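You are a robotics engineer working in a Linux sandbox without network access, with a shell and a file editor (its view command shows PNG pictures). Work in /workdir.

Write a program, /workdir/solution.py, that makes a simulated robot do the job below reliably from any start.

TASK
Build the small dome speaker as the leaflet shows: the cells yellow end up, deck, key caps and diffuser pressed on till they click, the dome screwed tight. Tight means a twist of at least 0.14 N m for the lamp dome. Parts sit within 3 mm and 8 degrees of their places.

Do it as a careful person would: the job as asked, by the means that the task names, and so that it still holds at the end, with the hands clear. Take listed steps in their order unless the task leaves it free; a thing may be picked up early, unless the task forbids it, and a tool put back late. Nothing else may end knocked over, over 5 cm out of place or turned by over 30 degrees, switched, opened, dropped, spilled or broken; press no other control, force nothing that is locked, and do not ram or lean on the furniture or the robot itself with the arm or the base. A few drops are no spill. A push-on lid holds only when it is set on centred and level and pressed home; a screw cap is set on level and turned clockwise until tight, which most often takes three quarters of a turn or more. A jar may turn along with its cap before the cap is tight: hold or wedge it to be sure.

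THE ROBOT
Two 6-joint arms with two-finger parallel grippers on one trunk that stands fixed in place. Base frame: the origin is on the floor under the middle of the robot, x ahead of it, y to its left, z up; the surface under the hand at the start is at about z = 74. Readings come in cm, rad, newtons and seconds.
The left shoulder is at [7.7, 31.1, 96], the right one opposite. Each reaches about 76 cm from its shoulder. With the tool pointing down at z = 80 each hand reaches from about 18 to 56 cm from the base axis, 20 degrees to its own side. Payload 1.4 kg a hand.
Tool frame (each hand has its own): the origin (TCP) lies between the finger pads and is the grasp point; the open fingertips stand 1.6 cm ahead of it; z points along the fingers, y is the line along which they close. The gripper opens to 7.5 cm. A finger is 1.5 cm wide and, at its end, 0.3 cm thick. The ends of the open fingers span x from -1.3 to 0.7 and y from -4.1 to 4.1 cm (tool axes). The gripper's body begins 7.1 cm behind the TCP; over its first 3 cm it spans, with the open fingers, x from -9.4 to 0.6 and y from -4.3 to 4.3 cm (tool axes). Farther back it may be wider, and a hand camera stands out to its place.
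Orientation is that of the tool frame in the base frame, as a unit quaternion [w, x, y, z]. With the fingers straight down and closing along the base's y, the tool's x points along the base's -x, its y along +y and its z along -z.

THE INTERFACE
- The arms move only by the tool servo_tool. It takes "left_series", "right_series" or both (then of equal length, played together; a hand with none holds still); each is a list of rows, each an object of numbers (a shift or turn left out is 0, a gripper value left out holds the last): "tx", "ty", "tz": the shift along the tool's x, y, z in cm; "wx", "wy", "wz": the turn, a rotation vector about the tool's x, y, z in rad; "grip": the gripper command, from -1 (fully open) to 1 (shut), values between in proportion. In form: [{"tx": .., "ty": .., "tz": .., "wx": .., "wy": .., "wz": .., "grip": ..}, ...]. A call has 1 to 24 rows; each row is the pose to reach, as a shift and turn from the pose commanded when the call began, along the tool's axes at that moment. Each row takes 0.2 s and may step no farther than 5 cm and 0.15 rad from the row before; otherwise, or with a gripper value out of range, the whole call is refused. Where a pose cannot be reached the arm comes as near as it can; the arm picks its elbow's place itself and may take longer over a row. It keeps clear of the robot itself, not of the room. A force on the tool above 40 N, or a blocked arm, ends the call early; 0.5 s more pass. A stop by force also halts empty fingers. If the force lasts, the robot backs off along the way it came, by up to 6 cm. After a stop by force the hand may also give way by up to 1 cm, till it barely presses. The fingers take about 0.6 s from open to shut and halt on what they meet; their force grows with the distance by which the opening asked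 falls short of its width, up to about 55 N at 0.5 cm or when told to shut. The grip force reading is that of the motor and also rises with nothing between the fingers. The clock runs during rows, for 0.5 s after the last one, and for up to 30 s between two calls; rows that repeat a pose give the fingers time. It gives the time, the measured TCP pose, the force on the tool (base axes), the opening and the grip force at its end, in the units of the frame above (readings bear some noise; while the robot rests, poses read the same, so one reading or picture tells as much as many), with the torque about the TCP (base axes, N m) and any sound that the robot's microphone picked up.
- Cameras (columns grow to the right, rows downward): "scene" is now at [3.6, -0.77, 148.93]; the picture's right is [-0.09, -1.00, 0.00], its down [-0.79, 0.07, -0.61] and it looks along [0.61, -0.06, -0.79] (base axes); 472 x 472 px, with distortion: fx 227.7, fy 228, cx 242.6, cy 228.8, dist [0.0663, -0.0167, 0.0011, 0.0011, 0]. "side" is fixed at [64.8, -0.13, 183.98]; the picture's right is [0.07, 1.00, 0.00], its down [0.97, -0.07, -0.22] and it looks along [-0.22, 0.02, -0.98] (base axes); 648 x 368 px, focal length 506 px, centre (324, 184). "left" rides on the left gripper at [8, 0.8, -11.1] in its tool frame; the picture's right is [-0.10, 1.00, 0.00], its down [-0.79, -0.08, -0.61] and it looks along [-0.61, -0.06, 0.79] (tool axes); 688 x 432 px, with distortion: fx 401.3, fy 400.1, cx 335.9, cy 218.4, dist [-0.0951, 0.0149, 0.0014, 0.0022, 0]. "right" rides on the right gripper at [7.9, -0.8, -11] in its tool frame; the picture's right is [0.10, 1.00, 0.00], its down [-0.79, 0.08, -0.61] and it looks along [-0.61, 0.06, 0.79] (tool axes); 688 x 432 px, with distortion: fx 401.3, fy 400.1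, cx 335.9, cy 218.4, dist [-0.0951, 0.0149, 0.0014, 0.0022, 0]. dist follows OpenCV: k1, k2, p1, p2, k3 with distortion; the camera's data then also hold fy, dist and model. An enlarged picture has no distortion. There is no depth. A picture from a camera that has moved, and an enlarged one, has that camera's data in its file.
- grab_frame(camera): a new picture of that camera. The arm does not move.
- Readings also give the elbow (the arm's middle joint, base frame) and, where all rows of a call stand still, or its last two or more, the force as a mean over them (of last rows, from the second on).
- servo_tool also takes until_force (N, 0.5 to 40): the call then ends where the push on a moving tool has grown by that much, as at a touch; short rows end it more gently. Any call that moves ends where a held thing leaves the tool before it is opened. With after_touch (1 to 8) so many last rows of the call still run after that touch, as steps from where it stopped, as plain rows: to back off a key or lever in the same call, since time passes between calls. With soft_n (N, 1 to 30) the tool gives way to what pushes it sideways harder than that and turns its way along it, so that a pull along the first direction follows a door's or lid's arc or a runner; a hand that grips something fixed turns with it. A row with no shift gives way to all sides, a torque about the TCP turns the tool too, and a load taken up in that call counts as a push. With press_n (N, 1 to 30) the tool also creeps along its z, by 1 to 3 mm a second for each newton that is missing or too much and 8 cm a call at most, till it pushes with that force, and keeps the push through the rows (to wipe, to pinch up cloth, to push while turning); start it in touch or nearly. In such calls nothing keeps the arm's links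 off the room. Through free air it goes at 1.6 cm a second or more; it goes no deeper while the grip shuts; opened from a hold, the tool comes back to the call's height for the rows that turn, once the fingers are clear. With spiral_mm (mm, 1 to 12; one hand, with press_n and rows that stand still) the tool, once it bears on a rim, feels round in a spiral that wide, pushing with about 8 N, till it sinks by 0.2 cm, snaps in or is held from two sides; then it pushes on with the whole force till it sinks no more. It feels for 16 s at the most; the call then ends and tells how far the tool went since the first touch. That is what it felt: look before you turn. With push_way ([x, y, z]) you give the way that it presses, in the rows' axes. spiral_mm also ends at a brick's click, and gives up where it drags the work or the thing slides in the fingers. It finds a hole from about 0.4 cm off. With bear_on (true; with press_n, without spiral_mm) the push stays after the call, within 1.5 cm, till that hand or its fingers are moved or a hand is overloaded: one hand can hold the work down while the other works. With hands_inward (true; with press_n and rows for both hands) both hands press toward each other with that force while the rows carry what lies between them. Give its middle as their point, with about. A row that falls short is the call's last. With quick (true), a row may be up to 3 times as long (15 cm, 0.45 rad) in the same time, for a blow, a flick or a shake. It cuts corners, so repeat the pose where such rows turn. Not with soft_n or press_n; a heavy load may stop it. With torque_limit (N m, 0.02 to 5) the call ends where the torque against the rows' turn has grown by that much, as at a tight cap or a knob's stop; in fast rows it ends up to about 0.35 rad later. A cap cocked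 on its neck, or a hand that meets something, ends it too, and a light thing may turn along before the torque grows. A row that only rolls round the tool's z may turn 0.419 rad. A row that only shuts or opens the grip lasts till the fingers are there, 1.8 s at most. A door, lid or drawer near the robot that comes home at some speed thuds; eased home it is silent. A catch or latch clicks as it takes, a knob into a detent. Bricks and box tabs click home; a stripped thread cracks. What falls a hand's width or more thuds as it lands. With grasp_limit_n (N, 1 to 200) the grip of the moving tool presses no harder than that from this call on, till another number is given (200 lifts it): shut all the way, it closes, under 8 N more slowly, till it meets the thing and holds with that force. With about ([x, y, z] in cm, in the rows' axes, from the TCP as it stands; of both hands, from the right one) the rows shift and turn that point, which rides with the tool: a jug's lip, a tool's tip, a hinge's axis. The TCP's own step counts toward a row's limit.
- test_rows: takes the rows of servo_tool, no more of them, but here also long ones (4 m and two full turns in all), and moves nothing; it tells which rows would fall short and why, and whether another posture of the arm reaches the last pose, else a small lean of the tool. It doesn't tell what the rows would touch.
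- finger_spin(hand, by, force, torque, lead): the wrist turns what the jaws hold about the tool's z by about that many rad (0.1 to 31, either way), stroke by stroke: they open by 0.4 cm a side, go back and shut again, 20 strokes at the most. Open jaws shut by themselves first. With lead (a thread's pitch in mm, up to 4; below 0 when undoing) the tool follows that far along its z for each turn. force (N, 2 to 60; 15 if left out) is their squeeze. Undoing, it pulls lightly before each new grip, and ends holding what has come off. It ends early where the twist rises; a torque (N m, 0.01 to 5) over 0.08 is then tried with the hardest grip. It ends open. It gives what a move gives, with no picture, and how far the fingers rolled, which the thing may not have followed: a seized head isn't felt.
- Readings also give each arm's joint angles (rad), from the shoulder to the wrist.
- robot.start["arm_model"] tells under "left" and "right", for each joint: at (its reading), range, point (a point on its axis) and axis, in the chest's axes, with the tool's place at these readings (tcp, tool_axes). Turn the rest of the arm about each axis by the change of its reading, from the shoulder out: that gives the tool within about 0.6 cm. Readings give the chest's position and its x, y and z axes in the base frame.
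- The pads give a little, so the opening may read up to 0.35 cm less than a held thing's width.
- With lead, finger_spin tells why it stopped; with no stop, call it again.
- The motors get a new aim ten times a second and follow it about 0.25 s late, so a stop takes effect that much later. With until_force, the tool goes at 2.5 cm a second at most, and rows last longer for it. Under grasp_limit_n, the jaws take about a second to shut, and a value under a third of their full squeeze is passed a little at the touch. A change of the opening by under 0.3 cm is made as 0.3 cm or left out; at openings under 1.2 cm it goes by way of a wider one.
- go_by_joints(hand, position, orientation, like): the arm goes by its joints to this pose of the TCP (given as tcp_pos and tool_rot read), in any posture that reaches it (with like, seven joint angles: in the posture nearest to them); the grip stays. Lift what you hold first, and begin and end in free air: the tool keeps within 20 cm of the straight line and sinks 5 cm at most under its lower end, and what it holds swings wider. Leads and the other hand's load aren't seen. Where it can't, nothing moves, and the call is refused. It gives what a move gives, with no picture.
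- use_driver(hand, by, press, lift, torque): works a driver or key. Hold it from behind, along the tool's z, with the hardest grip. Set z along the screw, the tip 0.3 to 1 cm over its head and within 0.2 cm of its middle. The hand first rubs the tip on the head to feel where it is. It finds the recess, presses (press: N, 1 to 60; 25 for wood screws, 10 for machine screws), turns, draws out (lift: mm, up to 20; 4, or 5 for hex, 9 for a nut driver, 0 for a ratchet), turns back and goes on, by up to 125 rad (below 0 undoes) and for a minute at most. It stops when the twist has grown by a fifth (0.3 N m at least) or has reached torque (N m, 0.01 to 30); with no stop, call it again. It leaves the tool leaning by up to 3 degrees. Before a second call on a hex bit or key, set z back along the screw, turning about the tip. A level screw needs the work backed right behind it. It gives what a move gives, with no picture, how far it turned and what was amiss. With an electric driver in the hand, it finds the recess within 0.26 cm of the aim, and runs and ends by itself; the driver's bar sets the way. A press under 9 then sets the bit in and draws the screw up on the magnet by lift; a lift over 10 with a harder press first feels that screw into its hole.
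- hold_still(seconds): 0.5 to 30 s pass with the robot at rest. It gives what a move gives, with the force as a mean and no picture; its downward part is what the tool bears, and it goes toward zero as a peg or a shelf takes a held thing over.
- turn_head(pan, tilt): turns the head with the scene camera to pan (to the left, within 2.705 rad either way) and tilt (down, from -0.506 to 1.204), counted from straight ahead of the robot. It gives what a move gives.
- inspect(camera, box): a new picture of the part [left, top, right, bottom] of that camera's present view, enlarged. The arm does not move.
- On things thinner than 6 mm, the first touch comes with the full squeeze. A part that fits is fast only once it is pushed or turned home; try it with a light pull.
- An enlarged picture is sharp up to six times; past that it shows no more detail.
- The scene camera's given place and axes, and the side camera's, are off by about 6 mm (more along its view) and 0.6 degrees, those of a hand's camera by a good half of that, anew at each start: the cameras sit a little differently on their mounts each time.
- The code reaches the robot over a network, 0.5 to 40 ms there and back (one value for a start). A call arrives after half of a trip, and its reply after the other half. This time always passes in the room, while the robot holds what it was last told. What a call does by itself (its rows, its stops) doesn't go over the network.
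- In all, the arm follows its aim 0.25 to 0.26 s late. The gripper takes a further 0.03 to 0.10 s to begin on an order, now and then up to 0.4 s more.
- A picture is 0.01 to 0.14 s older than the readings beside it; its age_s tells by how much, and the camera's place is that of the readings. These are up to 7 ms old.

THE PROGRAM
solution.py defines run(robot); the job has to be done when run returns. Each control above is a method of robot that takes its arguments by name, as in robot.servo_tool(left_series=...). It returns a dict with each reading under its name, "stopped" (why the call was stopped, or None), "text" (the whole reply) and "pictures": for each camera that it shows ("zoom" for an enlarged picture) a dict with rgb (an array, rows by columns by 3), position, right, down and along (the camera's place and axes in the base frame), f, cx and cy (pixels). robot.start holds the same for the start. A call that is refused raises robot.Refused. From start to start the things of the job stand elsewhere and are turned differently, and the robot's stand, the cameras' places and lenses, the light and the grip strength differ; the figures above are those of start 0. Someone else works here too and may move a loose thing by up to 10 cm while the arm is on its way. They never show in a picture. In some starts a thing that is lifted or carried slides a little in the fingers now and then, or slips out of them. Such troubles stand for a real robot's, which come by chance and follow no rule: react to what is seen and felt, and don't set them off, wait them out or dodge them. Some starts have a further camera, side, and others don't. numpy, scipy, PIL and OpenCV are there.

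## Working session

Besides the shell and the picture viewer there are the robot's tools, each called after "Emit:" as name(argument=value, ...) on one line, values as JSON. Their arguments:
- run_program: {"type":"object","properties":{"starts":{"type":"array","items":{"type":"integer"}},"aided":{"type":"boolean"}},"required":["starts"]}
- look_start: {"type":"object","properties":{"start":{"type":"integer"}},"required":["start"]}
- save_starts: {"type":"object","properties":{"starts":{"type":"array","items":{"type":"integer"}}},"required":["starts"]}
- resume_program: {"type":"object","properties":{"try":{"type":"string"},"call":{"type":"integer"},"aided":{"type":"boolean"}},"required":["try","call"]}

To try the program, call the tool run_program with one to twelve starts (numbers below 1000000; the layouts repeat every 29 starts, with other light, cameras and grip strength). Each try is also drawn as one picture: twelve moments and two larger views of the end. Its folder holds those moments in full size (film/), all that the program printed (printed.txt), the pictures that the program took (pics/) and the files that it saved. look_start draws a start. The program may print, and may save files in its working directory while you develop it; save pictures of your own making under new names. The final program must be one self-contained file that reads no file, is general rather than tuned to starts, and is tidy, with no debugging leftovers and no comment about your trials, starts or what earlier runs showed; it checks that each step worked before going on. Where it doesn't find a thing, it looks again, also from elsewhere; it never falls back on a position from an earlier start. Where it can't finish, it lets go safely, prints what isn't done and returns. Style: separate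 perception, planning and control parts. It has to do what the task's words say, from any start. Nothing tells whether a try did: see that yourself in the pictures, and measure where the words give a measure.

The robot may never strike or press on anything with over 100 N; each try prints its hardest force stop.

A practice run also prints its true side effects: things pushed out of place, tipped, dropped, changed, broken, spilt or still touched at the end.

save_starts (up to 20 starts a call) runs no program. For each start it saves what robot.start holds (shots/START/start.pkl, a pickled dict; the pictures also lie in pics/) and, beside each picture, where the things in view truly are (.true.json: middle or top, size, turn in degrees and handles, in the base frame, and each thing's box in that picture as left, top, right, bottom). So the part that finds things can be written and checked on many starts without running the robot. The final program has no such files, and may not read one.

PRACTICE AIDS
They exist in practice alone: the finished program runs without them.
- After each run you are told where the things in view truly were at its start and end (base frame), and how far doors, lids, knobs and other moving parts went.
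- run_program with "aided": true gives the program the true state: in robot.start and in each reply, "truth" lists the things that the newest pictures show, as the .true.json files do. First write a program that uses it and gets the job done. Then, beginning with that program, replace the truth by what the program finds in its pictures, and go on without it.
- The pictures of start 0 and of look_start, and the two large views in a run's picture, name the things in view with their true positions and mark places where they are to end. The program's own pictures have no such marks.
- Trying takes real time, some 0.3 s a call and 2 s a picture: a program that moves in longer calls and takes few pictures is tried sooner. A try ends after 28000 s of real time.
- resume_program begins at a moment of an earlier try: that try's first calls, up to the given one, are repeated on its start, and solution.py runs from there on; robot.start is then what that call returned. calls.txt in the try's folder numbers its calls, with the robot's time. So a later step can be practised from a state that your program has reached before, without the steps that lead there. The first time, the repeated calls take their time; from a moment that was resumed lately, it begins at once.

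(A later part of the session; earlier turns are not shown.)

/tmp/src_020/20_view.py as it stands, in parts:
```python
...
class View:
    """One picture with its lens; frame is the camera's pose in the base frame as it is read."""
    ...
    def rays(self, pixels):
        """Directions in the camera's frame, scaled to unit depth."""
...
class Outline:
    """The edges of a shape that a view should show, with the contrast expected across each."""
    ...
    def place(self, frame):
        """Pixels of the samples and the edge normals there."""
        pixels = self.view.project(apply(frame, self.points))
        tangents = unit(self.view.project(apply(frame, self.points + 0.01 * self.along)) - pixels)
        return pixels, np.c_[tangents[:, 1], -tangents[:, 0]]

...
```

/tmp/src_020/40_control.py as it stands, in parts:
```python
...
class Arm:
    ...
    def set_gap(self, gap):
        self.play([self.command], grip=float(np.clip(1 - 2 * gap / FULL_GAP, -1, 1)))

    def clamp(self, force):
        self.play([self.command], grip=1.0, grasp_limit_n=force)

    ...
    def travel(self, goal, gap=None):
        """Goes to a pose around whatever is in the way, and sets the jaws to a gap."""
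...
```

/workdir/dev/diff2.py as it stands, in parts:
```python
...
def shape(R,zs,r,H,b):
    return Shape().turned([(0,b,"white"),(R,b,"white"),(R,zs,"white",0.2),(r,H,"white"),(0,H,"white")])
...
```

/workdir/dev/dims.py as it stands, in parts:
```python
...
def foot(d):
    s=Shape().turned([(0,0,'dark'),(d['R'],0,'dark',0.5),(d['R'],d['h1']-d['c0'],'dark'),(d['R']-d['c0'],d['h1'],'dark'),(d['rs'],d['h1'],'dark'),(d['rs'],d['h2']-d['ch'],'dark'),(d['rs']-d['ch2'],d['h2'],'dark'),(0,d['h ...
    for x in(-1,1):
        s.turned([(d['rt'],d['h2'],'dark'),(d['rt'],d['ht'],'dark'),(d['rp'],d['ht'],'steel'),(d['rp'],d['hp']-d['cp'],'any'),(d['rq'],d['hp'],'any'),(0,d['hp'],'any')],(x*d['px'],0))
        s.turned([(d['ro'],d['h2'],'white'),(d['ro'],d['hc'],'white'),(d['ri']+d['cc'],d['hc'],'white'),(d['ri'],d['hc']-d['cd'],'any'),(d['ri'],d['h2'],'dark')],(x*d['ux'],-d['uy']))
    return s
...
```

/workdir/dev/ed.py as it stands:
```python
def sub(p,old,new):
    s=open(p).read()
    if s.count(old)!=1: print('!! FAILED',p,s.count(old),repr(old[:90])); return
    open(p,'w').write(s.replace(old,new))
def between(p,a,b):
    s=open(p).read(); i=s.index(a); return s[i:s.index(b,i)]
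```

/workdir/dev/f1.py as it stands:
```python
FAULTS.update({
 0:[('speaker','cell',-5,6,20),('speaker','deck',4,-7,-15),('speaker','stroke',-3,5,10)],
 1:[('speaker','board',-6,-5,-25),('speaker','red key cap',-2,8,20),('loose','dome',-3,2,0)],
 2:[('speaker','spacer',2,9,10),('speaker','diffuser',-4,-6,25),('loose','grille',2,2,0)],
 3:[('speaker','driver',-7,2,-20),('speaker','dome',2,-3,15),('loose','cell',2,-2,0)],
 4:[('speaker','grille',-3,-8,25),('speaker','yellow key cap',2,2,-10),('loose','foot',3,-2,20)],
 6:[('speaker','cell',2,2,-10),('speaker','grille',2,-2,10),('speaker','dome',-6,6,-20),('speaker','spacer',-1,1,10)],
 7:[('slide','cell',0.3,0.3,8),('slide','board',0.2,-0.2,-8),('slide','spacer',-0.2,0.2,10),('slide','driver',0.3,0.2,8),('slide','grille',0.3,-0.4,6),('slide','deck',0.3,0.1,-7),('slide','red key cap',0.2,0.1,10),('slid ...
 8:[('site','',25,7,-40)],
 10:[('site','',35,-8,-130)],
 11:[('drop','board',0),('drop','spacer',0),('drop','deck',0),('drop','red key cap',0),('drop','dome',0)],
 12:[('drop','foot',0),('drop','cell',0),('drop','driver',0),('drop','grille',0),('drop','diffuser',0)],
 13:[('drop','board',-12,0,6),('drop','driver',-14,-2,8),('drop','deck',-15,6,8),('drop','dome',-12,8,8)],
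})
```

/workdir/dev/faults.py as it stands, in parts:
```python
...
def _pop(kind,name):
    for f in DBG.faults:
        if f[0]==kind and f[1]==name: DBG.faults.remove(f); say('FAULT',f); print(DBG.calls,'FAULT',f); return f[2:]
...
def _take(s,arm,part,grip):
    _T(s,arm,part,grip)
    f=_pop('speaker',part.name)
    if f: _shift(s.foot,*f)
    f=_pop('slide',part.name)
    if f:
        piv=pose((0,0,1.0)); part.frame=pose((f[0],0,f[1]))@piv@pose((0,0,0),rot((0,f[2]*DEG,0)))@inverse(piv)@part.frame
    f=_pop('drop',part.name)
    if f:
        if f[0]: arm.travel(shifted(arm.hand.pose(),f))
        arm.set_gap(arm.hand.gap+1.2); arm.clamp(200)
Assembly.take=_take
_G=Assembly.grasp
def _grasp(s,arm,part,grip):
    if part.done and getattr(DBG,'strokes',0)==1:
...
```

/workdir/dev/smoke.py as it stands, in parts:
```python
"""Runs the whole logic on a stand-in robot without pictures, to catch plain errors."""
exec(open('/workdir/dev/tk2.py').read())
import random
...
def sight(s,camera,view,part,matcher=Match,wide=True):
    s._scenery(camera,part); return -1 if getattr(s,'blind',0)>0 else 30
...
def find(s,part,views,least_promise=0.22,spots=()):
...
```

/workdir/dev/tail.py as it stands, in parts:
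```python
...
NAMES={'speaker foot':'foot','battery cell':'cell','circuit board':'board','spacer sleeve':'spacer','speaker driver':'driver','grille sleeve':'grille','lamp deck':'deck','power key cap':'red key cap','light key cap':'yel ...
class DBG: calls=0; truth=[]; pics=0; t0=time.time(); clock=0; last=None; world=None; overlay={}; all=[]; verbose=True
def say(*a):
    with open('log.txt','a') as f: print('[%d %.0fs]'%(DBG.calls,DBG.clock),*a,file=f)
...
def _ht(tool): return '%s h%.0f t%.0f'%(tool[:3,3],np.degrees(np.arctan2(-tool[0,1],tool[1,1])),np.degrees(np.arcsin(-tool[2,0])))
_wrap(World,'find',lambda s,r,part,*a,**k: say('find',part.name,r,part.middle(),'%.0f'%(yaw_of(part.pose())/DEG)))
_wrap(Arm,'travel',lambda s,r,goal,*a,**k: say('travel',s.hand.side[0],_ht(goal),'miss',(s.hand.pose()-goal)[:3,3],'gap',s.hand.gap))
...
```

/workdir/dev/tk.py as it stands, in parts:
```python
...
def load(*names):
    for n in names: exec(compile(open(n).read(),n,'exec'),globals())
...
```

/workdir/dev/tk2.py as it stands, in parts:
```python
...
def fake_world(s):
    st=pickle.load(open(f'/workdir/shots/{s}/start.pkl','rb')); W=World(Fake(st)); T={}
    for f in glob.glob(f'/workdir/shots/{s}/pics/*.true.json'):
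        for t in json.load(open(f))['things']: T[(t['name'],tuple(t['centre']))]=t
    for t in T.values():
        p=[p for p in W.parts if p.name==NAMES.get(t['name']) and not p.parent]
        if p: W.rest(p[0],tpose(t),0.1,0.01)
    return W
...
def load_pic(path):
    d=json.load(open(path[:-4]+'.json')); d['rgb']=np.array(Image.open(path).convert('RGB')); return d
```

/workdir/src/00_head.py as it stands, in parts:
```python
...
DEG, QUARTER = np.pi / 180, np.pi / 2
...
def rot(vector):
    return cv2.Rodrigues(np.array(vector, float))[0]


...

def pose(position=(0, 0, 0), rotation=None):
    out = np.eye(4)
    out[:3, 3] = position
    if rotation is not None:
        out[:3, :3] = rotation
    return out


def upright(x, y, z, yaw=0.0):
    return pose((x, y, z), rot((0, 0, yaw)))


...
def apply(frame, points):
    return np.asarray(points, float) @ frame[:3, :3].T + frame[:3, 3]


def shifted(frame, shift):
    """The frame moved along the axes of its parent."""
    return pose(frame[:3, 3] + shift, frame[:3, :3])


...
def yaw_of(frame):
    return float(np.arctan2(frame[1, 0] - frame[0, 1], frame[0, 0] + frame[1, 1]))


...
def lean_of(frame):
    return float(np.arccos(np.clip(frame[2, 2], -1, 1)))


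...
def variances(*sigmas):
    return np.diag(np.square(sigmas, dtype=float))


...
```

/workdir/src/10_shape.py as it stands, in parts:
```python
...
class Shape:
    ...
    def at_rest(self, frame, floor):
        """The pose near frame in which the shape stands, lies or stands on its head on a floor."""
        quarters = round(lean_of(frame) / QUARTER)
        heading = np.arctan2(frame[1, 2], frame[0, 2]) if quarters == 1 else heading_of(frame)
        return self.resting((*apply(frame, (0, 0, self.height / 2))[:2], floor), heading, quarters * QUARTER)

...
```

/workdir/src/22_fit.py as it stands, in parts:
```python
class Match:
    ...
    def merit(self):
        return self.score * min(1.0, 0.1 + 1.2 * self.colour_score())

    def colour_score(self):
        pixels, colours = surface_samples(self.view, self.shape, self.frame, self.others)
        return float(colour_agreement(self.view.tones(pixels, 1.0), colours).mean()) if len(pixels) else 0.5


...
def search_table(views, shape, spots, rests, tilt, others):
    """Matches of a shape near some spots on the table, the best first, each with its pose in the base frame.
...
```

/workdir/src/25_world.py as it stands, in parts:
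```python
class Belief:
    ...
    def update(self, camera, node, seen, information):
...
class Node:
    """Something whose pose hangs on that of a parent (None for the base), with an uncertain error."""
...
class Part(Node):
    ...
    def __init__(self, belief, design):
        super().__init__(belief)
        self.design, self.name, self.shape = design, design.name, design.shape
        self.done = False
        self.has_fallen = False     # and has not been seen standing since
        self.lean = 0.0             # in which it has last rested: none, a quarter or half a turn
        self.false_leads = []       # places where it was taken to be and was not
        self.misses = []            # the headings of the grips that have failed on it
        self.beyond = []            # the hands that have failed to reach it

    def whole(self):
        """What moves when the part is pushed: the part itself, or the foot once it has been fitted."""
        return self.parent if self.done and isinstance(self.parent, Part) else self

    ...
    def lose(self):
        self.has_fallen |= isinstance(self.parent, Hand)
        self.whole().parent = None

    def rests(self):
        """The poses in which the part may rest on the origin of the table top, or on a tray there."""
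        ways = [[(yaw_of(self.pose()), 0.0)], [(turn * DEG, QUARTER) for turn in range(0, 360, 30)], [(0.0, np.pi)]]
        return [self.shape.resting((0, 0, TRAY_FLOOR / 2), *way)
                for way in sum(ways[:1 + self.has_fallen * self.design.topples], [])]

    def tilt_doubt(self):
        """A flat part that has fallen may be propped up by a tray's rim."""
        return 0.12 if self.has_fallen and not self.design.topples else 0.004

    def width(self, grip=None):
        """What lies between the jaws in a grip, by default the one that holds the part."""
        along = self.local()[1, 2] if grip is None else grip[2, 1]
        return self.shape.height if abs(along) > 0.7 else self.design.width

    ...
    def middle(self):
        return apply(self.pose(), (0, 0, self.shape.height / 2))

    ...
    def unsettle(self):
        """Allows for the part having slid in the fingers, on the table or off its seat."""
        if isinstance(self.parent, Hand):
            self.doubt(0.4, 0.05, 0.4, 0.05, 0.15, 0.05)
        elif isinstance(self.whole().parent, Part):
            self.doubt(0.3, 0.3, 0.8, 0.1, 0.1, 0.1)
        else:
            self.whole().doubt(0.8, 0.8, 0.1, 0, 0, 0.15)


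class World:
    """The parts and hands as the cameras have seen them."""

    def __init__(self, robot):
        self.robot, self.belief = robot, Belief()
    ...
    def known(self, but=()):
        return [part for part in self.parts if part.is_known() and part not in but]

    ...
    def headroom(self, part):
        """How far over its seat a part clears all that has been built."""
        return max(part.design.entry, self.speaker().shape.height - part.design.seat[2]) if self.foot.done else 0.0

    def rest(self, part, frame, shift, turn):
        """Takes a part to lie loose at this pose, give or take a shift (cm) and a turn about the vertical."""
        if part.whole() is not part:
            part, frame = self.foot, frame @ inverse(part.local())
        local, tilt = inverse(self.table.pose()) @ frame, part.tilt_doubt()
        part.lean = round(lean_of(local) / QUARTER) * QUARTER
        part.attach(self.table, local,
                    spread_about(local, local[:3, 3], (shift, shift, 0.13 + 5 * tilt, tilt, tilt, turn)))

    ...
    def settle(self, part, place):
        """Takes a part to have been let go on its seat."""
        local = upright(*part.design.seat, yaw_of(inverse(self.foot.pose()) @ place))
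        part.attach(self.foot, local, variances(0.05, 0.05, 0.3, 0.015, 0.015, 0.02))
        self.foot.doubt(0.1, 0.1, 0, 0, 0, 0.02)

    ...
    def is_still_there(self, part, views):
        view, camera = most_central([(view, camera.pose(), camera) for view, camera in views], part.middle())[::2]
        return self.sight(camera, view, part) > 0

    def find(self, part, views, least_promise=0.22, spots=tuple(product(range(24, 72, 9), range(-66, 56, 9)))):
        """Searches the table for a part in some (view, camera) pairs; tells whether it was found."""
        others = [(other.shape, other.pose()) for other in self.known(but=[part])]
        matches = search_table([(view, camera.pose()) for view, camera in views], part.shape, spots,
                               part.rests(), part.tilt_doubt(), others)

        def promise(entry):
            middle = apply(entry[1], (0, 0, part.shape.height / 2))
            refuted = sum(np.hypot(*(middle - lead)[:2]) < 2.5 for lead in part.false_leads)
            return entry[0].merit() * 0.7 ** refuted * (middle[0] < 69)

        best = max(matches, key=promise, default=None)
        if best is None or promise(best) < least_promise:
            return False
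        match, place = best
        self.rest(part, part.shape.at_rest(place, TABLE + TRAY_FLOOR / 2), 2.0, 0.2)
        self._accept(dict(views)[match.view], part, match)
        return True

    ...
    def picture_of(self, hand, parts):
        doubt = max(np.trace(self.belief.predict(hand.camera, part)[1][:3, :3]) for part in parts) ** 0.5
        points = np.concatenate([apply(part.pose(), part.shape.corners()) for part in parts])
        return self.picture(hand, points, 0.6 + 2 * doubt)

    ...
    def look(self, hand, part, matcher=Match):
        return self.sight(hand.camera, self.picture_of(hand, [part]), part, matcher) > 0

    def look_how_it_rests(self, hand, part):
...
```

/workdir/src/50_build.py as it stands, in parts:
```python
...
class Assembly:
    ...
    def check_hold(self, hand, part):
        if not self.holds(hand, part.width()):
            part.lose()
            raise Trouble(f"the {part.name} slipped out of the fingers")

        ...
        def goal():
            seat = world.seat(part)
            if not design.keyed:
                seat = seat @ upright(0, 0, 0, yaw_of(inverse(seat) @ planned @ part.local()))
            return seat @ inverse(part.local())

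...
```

```bash
cd /workdir && cat > dev/fall.py <<'E'
exec(open('/workdir/dev/tk2.py').read())
run,start,name,call=sys.argv[1],int(sys.argv[2]),sys.argv[3],int(sys.argv[4])
z=sorted(glob.glob(f'/workdir/runs/{run}_start{start}/pics/*_zoom.png'),key=lambda p:int(os.path.basename(p).split('_')[0]))
num=lambda p:int(os.path.basename(p).split('_')[0])
z=[p for p in z if num(p)>=call]
H=[p for p in z if json.load(open(p[:-4]+'.json'))['position'][2]>140][:7]; print([num(h) for h in H])
W=fake_world(start)
i=[p.name for p in W.parts].index(name); part=W.parts[i]; print('was',part.middle())
W.rest(W.foot,upright(32,0,74,-1.4),0.3,0.05); W.foot.done=True
for p in W.parts[1:i]: W.settle(p,W.foot.pose()); p.done=True
part.parent=None; part.has_fallen=True
vs=[View(load_pic(h)) for h in H]
W.head=Node(W.belief,None,vs[0].frame.copy(),variances(0.6,0.6,1,0.01,0.01,0.01))
views=[(v,W.head) for v in vs]
for p in W.known():
    if not p.done: W.is_still_there(p,views)
others=[(o.shape,o.pose()) for o in W.known()]
t0=time.time()
spots=World.find.__defaults__[1]
def show(ms):
    for m,pl in ms[:6]:
        print('  ',apply(pl,(0,0,part.shape.height/2)),'axis',pl[:3,2],'merit %.2f sc %.2f col %.2f n %.0f'%(m.merit(),m.score,m.colour_score(),m.samples))
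show(search_table([(v,c.pose()) for v,c in views],part.shape,spots,part.rests(),part.tilt_doubt(),others)); print('%.1fs'%(time.time()-t0))
print(W.find(part,views),part.middle(),part.pose()[:3,2],part.lean)
E
grep -E "FAULT|slipped" runs/020_start1[123]/printed.txt; grep -n "sight.*red key cap" runs/020_start11/log.txt | sed -n '6,16p' | cut -c1-220; python3 dev/fall.py 020 11 "red key cap" 723
```

```text
runs/020_start11/printed.txt:232 FAULT ('drop', 'board', 0)
runs/020_start11/printed.txt:238 the board slipped out of the fingers
runs/020_start11/printed.txt:330 FAULT ('drop', 'spacer', 0)
runs/020_start11/printed.txt:336 the spacer slipped out of the fingers
runs/020_start11/printed.txt:609 FAULT ('drop', 'deck', 0)
runs/020_start11/printed.txt:615 the deck slipped out of the fingers
runs/020_start11/printed.txt:716 FAULT ('drop', 'red key cap', 0)
runs/020_start11/printed.txt:723 the red key cap slipped out of the fingers
runs/020_start12/printed.txt:48 FAULT ('drop', 'foot', 0)
runs/020_start12/printed.txt:100 FAULT ('drop', 'cell', 0)
runs/020_start12/printed.txt:107 the cell slipped out of the fingers
runs/020_start12/printed.txt:444 FAULT ('drop', 'driver', 0)
runs/020_start12/printed.txt:450 the driver slipped out of the fingers
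runs/020_start12/printed.txt:553 FAULT ('drop', 'grille', 0)
runs/020_start12/printed.txt:776 FAULT ('drop', 'diffuser', 0)
runs/020_start12/printed.txt:782 the diffuser slipped out of the fingers
runs/020_start13/printed.txt:227 FAULT ('drop', 'board', -12, 0, 6)
runs/020_start13/printed.txt:237 the board slipped out of the fingers
420:[710 707s]   sight p143 r red key cap OK sc 0.62 n 74 col 0.63 sur 1 d [-0.01 -0.01 -0.02] [ 0.4  0.6 -0.1] err [-1.18 -0.24 -0.4 ]  lean 0.0/0
423:[716 712s]   sight p144 r red key cap OK sc 0.71 n 42 col 0.52 sur 0 d [-0.04 -0.    0.02] [-0.1  1.   0. ] err [-1.13 -0.16 -0.39]  lean 0.9/1
438:[748 753s]   sight p152 r red key cap OK sc 0.30 n 76 col 0.56 sur 3 d [-0.05 -0.08 -0.15] [ 0.1  0.1 -0. ] err [-1.35 -0.2  -0.39]  lean 0.0/90
440:[752 758s]   sight p153 r red key cap OK sc 0.37 n 73 col 0.60 sur 6 d [ 0.2   0.16 -0.23] [0.2 0.  0. ] err [-1.29 -0.16 -0.45]  lean 0.0/90
442:[757 761s]   sight p154 r red key cap OK sc 0.41 n 74 col 0.59 sur 3 d [ 0.12  0.05 -0.11] [-0.6 -0.2  0. ] err [-1.27 -0.16 -0.45]  lean 0.0/90
445:[764 771s]   sight p155 r red key cap NO sc 0.36 n 52 col 0.57 sur -1/-1 d [-0.05 -0.17  0.37] [ 12.6 -24.7  -0.6] err [-1.15  0.01 -0.41]  lean 1.9/91
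468:[798 826s]   sight p166 r red key cap NO sc 0.30 n 50 col 0.24 sur -1/-1 d [ 0.1  -0.11 -0.06] [ 10.  -18.   -0.8] err [-1.3   0.08 -0.28]  lean 0.6/92
470:[805 833s]   sight p167 r red key cap OK sc 0.30 n 73 col 0.54 sur 2 d [ 0.05 -0.28  0.3 ] [-0.3  0.  -0. ] err [-1.18  0.03 -0.65]  lean 0.0/90
474:[812 842s]   sight p168 r red key cap NO sc 0.32 n 77 col 0.36 sur -1/-1 d [-0.    0.    0.11] [ 1.   0.3 -0. ] err [-1.18  0.03 -0.65]  lean 0.0/90
487:[834 869s]   sight p176 r red key cap NO sc 0.32 n 75 col 0.57 sur -1/-1 d [ 0.11  0.17 -0.33] [0.9 0.3 0. ] err [-1.35 -0.09 -0.25]  lean 0.0/90
[785, 786, 787, 788, 789, 790, 791]
was [0.   0.   0.55]
   [ 49.81 -22.15  74.8 ] axis [-0. -1. -0.] merit 0.61 sc 0.66 col 0.69 n 27
   [ 49.81 -22.15  74.75] axis [ 0.42 -0.91  0.  ] merit 0.51 sc 0.57 col 0.67 n 23
   [ 49.83 -22.12  74.78] axis [ 0.11  0.99 -0.01] merit 0.51 sc 0.53 col 0.72 n 22
   [ 49.72 -22.17  74.73] axis [ 1.   -0.05  0.  ] merit 0.50 sc 0.54 col 0.69 n 22
   [ 49.77 -22.27  74.82] axis [0.49 0.87 0.  ] merit 0.48 sc 0.50 col 0.72 n 33
   [ 49.82 -22.12  74.78] axis [-0.29 -0.96  0.  ] merit 0.45 sc 0.47 col 0.72 n 32
2.0s
True [ 49.81 -22.15  74.8 ] [-0. -1. -0.] 1.5707963267948966
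```

```bash
cd /workdir && cat > dev/fall2.py <<'E'
exec(open('/workdir/dev/tk2.py').read())
run,start,name=sys.argv[1],int(sys.argv[2]),sys.argv[3]
W=fake_world(start); part=[p for p in W.parts if p.name==name][0]; part.parent=None; part.has_fallen=True
out=[]
for call in sys.argv[4:]:
    ov=glob.glob(f'/workdir/runs/{run}_start{start}/pics/{int(call):03d}_zoom.png')[0]
    v=View(load_pic(ov)); cam=v.frame
    ray=cam[:3,:3]@v.rays(np.array([v.width/2,v.height/2])); spot=cam[:3,3]+ray*(75-cam[2,3])/ray[2]
    t0=time.time()
    ms=search_table([(v,cam)],part.shape,[spot[:2]],part.rests(),part.tilt_doubt(),[])
    print(call,'%.1fs'%(time.time()-t0),v.focal)
    for m,pl in ms[:4]:
        print('  ',apply(pl,(0,0,part.shape.height/2)),'axis',pl[:3,2],'merit %.2f sc %.2f col %.2f n %.0f'%(m.merit(),m.score,m.colour_score(),m.samples))
    im=(255*(v.rgb/255.)**0.6).astype(np.uint8)
    if ms:
        m=ms[0][0]; o=Outline(v,m.shape,m.frame,m.others)
        for p in o.place(m.frame)[0]: cv2.circle(im,tuple(np.round(p*16).astype(int)),20,(0,255,0),-1,cv2.LINE_AA,4)
    out.append(cv2.resize(im[::-1,::-1],(516,324)))
while len(out)%3: out.append(out[0]*0)
Image.fromarray(np.vstack([np.hstack(out[i:i+3]) for i in range(0,len(out),3)])).save('/tmp/m.png')
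E
ls runs/020_start11/pics | grep -E "^(74|75|76|79|80|81|83).*png" | tr '\n' ' '; python3 dev/fall2.py 020 11 "red key cap" 748 752 757 798 805 834
```

```text
742_zoom.png 743_zoom.png 749_zoom.png 753_zoom.png 761_zoom.png 767_zoom.png 790_zoom.png 791_zoom.png 800_zoom.png 804_zoom.png 809_zoom.png 816_zoom.png 834_zoom.png 835_zoom.png 836_zoom.png 837_zoom.png 838_zoom.png 839_zoom.png Traceback (most recent call last):
  File "/workdir/dev/fall2.py", line 6, in <module>
    ov=glob.glob(f'/workdir/runs/{run}_start{start}/pics/{int(call):03d}_zoom.png')[0]
       ~~~~~~~~~~~~~~~~~~~~~~~~~~~~~~~~~~~~~~~~~~~~~~~~~~~~~~~~~~~~~~~~~~~~~~~~~~~~^^^
IndexError: list index out of range
```

```bash
cd /workdir && python3 - <<'E'
exec(open('dev/ed.py').read())
sub('dev/fall2.py',"    ov=glob.glob(f'/workdir/runs/{run}_start{start}/pics/{int(call):03d}_zoom.png')[0]","    ov=sorted(glob.glob(f'/workdir/runs/{run}_start{start}/pics/*_zoom.png'),key=lambda p:int(os.path.basename(p).split('_')[0]))[int(call)-2]")
E
python3 dev/fall2.py 020 11 "red key cap" 152 153 154 166 167 176
```

```text
152 4.0s [1297.6 1297.6]
   [ 50.63 -21.78  75.05] axis [-0.2   0.98  0.  ] merit 0.53 sc 0.58 col 0.68 n 92
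   [ 50.66 -21.75  75.02] axis [ 0.25 -0.97 -0.02] merit 0.51 sc 0.56 col 0.68 n 93
   [ 51.07 -21.69  74.62] axis [ 0.18 -0.98  0.01] merit 0.47 sc 0.51 col 0.68 n 70
   [ 51.2  -21.67  74.49] axis [-0.2   0.98 -0.  ] merit 0.43 sc 0.47 col 0.69 n 90
153 3.3s [1187.4 1187.4]
   [ 50.42 -21.77  74.41] axis [-0.26  0.96  0.05] merit 0.51 sc 0.53 col 0.73 n 75
   [ 50.29 -21.84  74.7 ] axis [-0.19  0.98  0.02] merit 0.51 sc 0.57 col 0.67 n 94
   [ 50.31 -21.81  74.56] axis [ 0.26 -0.97 -0.04] merit 0.43 sc 0.47 col 0.69 n 77
   [ 50.46 -21.76  74.42] axis [-0.03  0.01 -1.  ] merit 0.32 sc 0.41 col 0.57 n 70
154 3.1s [1120. 1120.]
   [ 50.28 -21.83  74.69] axis [ 0.25 -0.97 -0.04] merit 0.49 sc 0.56 col 0.65 n 97
   [ 50.21 -21.88  74.79] axis [-0.19  0.98  0.  ] merit 0.46 sc 0.53 col 0.64 n 97
   [ 50.1  -21.88  74.68] axis [-0.24  0.97  0.03] merit 0.42 sc 0.48 col 0.64 n 76
   [ 50.34 -21.81  74.6 ] axis [ 0.01 -0.01 -1.  ] merit 0.34 sc 0.45 col 0.56 n 74
166 0.0s [1078.4 1078.4]
167 2.9s [1215.2 1215.2]
   [ 31.14 -19.75  75.05] axis [ 0.34 -0.94 -0.08] merit 0.42 sc 0.53 col 0.59 n 101
   [ 31.23 -19.71  74.9 ] axis [-0.33  0.94  0.08] merit 0.36 sc 0.48 col 0.54 n 82
   [ 31.22 -19.78  74.94] axis [-0.38  0.93 -0.03] merit 0.33 sc 0.44 col 0.53 n 100
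   [ 31.43 -19.69  74.84] axis [ 0.34 -0.94  0.  ] merit 0.29 sc 0.42 col 0.50 n 82
176 2.9s [1286.3 1286.3]
   [ 31.72 -19.52  75.14] axis [ 0.36 -0.93 -0.04] merit 0.49 sc 0.57 col 0.64 n 75
   [ 31.67 -19.54  75.19] axis [-0.36  0.93  0.04] merit 0.42 sc 0.52 col 0.59 n 93
   [ 31.68 -19.53  75.18] axis [-0.37  0.93  0.04] merit 0.42 sc 0.48 col 0.64 n 80
   [ 31.37 -19.63  75.52] axis [ 0.35 -0.93 -0.13] merit 0.37 sc 0.44 col 0.62 n 94
```

View /tmp/m.png

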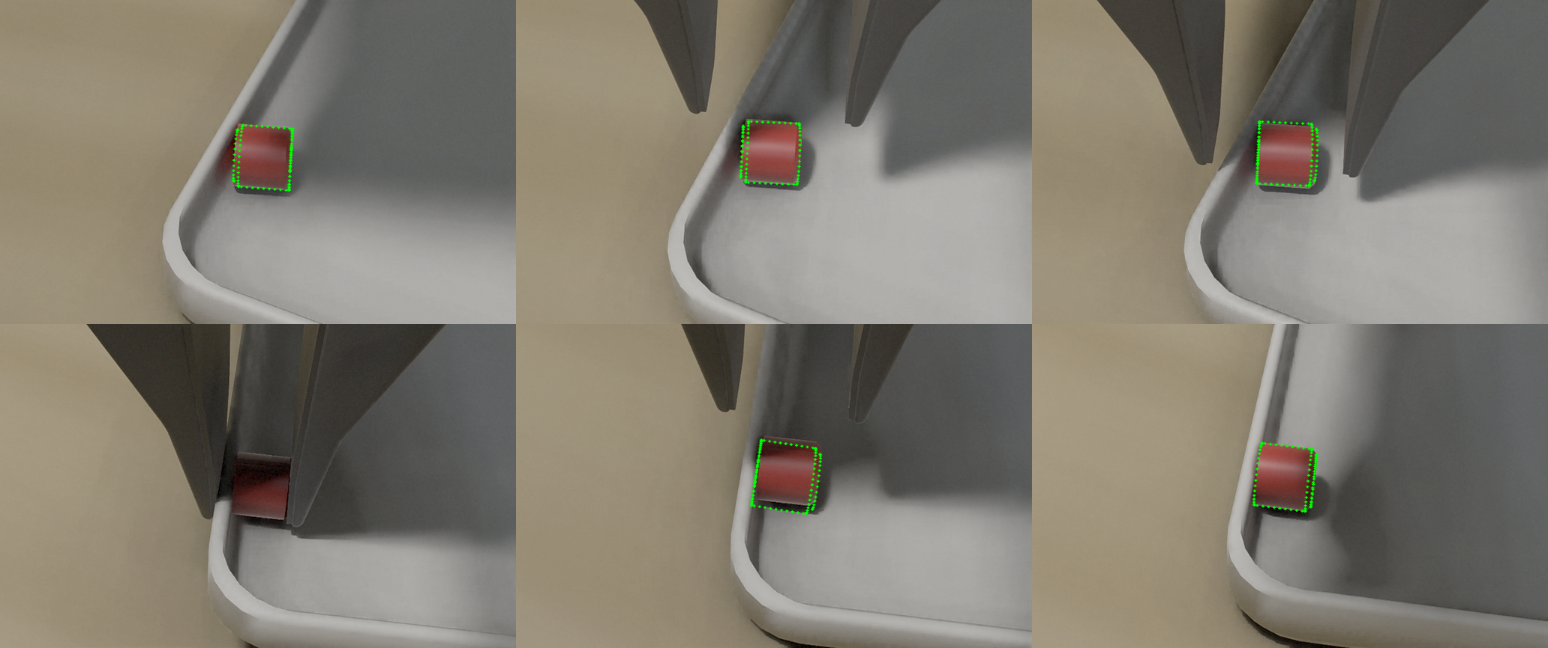

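```bash
cd /workdir && python3 dev/fall.py 020 12 "diffuser" 782; grep -n "sight.*diffuser" runs/020_start12/log.txt | sed -n '4,16p' | cut -c1-220; python3 dev/fall.py 020 13 "board" 237;  grep -n "sight.*board" runs/020_start13/log.txt | sed -n '4,16p' | cut -c1-220; tail -3 runs/020_start12/printed.txt
```

```text
[843, 844, 845, 846, 847, 848, 849]
was [ 41.7  -41.2   76.29]
   [73.67  7.8  75.35] axis [-0.01  1.    0.02] merit 0.49 sc 0.49 col 0.95 n 15
   [58.89 15.39 75.3 ] axis [ 0.06 -1.   -0.01] merit 0.45 sc 0.45 col 0.97 n 16
   [ 55.66 -33.2   75.14] axis [-0.18  0.98 -0.  ] merit 0.44 sc 0.44 col 0.93 n 15
   [ 67.8  -19.7   75.23] axis [-0.3  -0.95  0.01] merit 0.38 sc 0.38 col 0.87 n 15
   [72.3  18.31 75.28] axis [0.08 1.   0.  ] merit 0.37 sc 0.37 col 0.92 n 14
   [72.78  4.81 75.36] axis [-1.   -0.02 -0.  ] merit 0.36 sc 0.40 col 0.66 n 13
17.5s
True [58.89 15.38 75.3 ] [ 0.06 -1.   -0.  ] 1.5707963267948966
484:[757 739s]   sight p158 r diffuser OK sc 0.40 n 77 col 0.92 sur 12 d [-0.26 -0.13  0.02] [-0.8 -1.1 -0. ] err [-0.08 -1.13 -0.79]  lean 0.1/0
486:[761 744s]   sight p159 r diffuser OK sc 0.50 n 77 col 0.95 sur 7 d [-0.24  0.07  0.25] [-0.6 -0.5  0.1] err [-0.21 -1.06 -0.67]  lean 0.1/0
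488:[767 748s]   sight p160 r diffuser OK sc 0.52 n 76 col 0.93 sur 4 d [-0.07  0.06  0.11] [-0.5 -0.7  0.2] err [-0.22 -1.04 -0.65]  lean 0.1/0
491:[776 755s]   sight p161 r diffuser OK sc 0.54 n 55 col 0.83 sur 1 d [-0.03 -0.01  0.08] [-0.4 -1.1 -0. ] err [-0.15 -0.94 -0.61]  lean 0.3/1
504:[805 791s]   sight p169 r diffuser NO sc 0.16 n 73 col 0.59 sur -1/-1 d [-1.46 -0.25  0.  ] [ 0.3  0.  -0. ] err [-11.43  15.25   0.59]  lean 0.0/90
514:[827 818s]   sight p177 r diffuser NO sc 0.07 n 68 col 0.90 sur -1/-1 d [-1.74 -0.09 -0.11] [-0.3  0.   0. ] err [ 3.6  12.33  0.59]  lean 0.0/90
524:[852 847s]   sight p185 r diffuser NO sc 0.12 n 68 col 0.95 sur -1/-1 d [ 1.31 -0.07 -0.09] [ 0.3 -0.1  0. ] err [12.46 10.71  0.58]  lean 0.0/90
555:[910 920s]   sight p203 r diffuser NO sc 0.08 n 62 col 0.93 sur -1/-1 d [1.83 1.09 0.15] [-0.  0. -0.] err [-2.35 -2.58  0.58]  lean 0.0/90
578:[955 978s]   sight p217 r diffuser NO sc 0.19 n 61 col 0.85 sur -1/-1 d [ 0.62 -0.33 -0.1 ] [-0.2  0.1  0. ] err [13.1  19.52  0.58]  lean 0.0/90
[277, 278, 279, 280, 281, 282, 283]
was [54.   13.2  75.15]
   [43.65 13.41 75.41] axis [ 0.14 -0.    0.99] merit 0.71 sc 0.71 col 0.80 n 107
   [43.93 13.5  74.9 ] axis [ 0.13 -0.01  0.99] merit 0.68 sc 0.68 col 0.80 n 108
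   [45.28 11.38 74.73] axis [-0.05  0.02  1.  ] merit 0.07 sc 0.12 col 0.39 n 106
   [43.46 11.25 75.77] axis [0.1  0.09 0.99] merit 0.06 sc 0.11 col 0.35 n 107
   [44.23  5.45 75.1 ] axis [-0.02 -0.03  1.  ] merit 0.02 sc 0.09 col 0.07 n 106
   [56.33  6.41 75.76] axis [-0.11  0.03  0.99] merit 0.01 sc 0.06 col 0.12 n 99
1.3s
True [43.79 13.45 75.15] [ 0.13 -0.    0.99] 0.0
125:[227 231s]   sight p49 l board OK sc 0.68 n 240 col 0.41 sur 0 d [-0.03 -0.   -0.01] [-0.2  0.2 -0.1] err [-1.46  0.17 -0.09] yaw 0.9 lean 0.4/0
147:[261 271s]   sight p57 l board NO sc 0.24 n 184 col 0.54 sur -1/-1/-1/-1/-1/-1/-1/-1/-1/-1 d [ 0.1   0.04 -0.32] [ -1.7  -1.1 -80.6] err [-1.48  0.24 -0.75] yaw 0.2 lean 0.0/9
165:[281 296s]   sight p65 l board NO sc 0.20 n 176 col 0.60 sur -1/-1/-1/-1/-1/-1/-1/-1/-1/-1 d [ 0.  -0.3  0.5] [ -7.9   0.9 -30.2] err [-1.45  0.26 -0.75] yaw 0.2 lean 0.0/9
183:[303 322s]   sight p73 l board NO sc 0.24 n 184 col 0.50 sur -1/-1/-1/-1/-1/-1/-1/-1/-1/-1 d [ 0.12  0.01 -0.28] [ -1.8  -0.9 -80.4] err [-1.46  0.27 -0.75] yaw 0.2 lean 0.0/9
201:[324 347s]   sight p81 l board NO sc 0.25 n 180 col 0.54 sur -1/-1/-1/-1/-1/-1/-1/-1/-1/-1 d [ 0.07  0.   -0.28] [ -1.9  -1.  -80.5] err [-1.45  0.27 -0.75] yaw 0.2 lean 0.0/9
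1008 the diffuser is nowhere to be seen
1055 the diffuser is nowhere to be seen
Stopped because the diffuser is nowhere to be seen. Not done: fit the diffuser, fit the dome, screw the dome tight.
```

```bash
cd /workdir && python3 - <<'E'
exec(open('dev/ed.py').read())
p='src/25_world.py'
sub(p,"""        self.false_leads = []       # places""","""        self.last_pose = None       # in which it has last rested or has left the fingers
        self.false_leads = []       # places""")
sub(p,"""        self.has_fallen |= isinstance(self.parent, Hand)
        self.whole().parent = None
""","""        if isinstance(self.parent, Hand):
            self.has_fallen, self.last_pose = True, self.pose()
        self.whole().parent = None

    def plausibility(self, place):
        \"\"\"A weight for a pose in which the part seems to show, from how near that is to where it last was.\"\"\"
        middle, last = apply(place, (0, 0, self.shape.height / 2)), self.whole().last_pose
        weight = 0.7 ** sum(np.hypot(*(middle - lead)[:2]) < 2.5 for lead in self.false_leads) * (middle[0] < 69)
        if last is None:
            return weight
        return weight * (0.94 + 0.06 * place[:3, 2] @ last[:3, 2]) / (1 + np.hypot(*(place - last)[:2, 3]) / 150)
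""")
sub(p,"""        part.lean = round(lean_of(local) / QUARTER) * QUARTER
""","""        part.lean, part.last_pose = round(lean_of(local) / QUARTER) * QUARTER, frame
""")
sub(p,between(p,"\n        def promise(entry):","        match, place = best"),"""        promises = [match.merit() * part.plausibility(place) for match, place in matches]
        if max(promises, default=0.0) < least_promise:
            return False
""")
sub(p,"        match, place = best\n","        match, place = matches[np.argmax(promises)]\n")
p='dev/faults.py'
sub(p,"        if f[0]: arm.travel(shifted(arm.hand.pose(),f))\n","""        if f[0]:
            t=shifted(arm.hand.pose(),f[:3])
            if len(f)>3: t[:3,:3]=t[:3,:3]@rot((0,-f[3]*DEG,0))
            arm.travel(t)
""")
sub(p,"_G=Assembly.grasp\n","""_PR=plan_righting
def plan_righting(world,hand,part):
    if _pop('flip',part.name) is not None:
        h=part.shape.height; world.rest(part,part.shape.at_rest(part.pose()@pose((0,0,h),rot((0,np.pi,0))),world.table.pose()[2,3]),0.1,0.03)
    r=_PR(world,hand,part); say('righting',part.name,r and (_ht(part.pose()@r.grip),_ht(r.goal@r.grip),lean_of(r.goal)/DEG)); return r
_PC=plan_clearing
def plan_clearing(world,hand,part):
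    r=_PC(world,hand,part); say('clearing',part.name,part.pose()[:3,2],r and (_ht(part.pose()@r.grip),_ht(r.goal@r.grip),part.width(r.grip))); return r
_I=Assembly.insert
def _insert(s,arm,part,planned):
    f=_pop('over',part.name)
    if f:
        arm.travel(shifted(planned,(f[0],f[1],s.world.headroom(part)+1.8))); arm.set_gap(arm.hand.gap+1.2); arm.clamp(200); s.check_hold(arm.hand,part)
    _I(s,arm,part,planned)
Assembly.insert=_insert
_G=Assembly.grasp
""")
sub('dev/tail.py',"say('find',part.name,r,part.middle(),'%.0f'%(yaw_of(part.pose())/DEG)))","say('find',part.name,r,part.middle(),'%.0f'%(yaw_of(part.pose())/DEG),part.pose()[:3,2],[(t['centre'],t['tilt']) for t in DBG.truth if NAMES.get(t['name'])==part.name] if part.has_fallen else ''))")
open('dev/f1.py','w').write('''FAULTS.update({
 0:[('drop','cell',0.01,0,7),('drop','red key cap',-10,0,6)],
 1:[('drop','spacer',-8,0,6),('drop','diffuser',-12,0,6,20)],
 2:[('drop','cell',-12,0,8,20),('drop','dome',0.01,0,8,30)],
 3:[('drop','yellow key cap',0.01,0,7),('drop','diffuser',0.01,0,7)],
 4:[('drop','board',-12,0,6),('drop','driver',-14,-2,8),('drop','deck',-15,6,8)],
 6:[('drop','cell',0.01,0,3,30),('drop','spacer',0.01,0,3,30),('drop','dome',-12,8,8)],
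 7:[('drop','red key cap',0.01,0,3,35),('flip','red key cap'),('drop','driver',0.01,0,8)],
 8:[('drop','grille',0.01,0,8),('drop','spacer',0.01,0,8),('drop','deck',0.01,0,8)],
 10:[('drop','foot',-5,0,6),('drop','board',0.01,0,8),('drop','yellow key cap',-12,0,8)],
 11:[('drop','spacer',0),('drop','red key cap',0),('drop','dome',0.01,0,8)],
 12:[('drop','cell',0),('drop','diffuser',0)],
 13:[('drop','board',-12,0,6),('over','cell',0.01,0),('over','red key cap',0.01,0)],
})
''')
E
sed -n '/def find/,/return True/p' src/25_world.py; python3 dev/fall.py 020 13 "board" 237 | tail -1; python3 dev/smoke.py 2 0.0 fall | tail -3; ./mk.sh dev/tail.py dev/faults.py dev/f1.py
```

```text
    def find(self, part, views, least_promise=0.22, spots=tuple(product(range(24, 72, 9), range(-66, 56, 9)))):
        """Searches the table for a part in some (view, camera) pairs; tells whether it was found."""
        others = [(other.shape, other.pose()) for other in self.known(but=[part])]
        matches = search_table([(view, camera.pose()) for view, camera in views], part.shape, spots,
                               part.rests(), part.tilt_doubt(), others)
        promises = [match.merit() * part.plausibility(place) for match, place in matches]
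        if max(promises, default=0.0) < least_promise:
            return False
        match, place = matches[np.argmax(promises)]
        self.rest(part, part.shape.at_rest(place, TABLE + TRAY_FLOOR / 2), 2.0, 0.2)
        self._accept(dict(views)[match.view], part, match)
        return True
True [43.79 13.45 75.15] [ 0.13 -0.    0.99] 0.0
fell dome 1.5707963267948966
The speaker is built.
831 51s
2338 solution.py
```

```bash
cd /workdir && python3 - <<'E'
exec(open('dev/ed.py').read())
p='src/25_world.py'
sub(p,"        part.lean, part.last_pose = round(lean_of(local) / QUARTER) * QUARTER, frame\n","        part.lean = round(lean_of(local) / QUARTER) * QUARTER\n")
sub(p,"# in which it has last rested or has left the fingers","# in which a hand has last seen or held it")
sub(p,"self.whole().last_pose\n","self.last_pose\n")
sub(p,"""        return self.sight(hand.camera, self.picture_of(hand, [part]), part, matcher) > 0
""","""        is_there = self.sight(hand.camera, self.picture_of(hand, [part]), part, matcher) > 0
        if is_there:
            part.last_pose = part.pose()
        return is_there
""")
E
python3 dev/smoke.py 2 0.0 fall | tail -2; ./mk.sh dev/tail.py dev/faults.py dev/f1.py
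```

```text
The speaker is built.
831 53s
2341 solution.py
```

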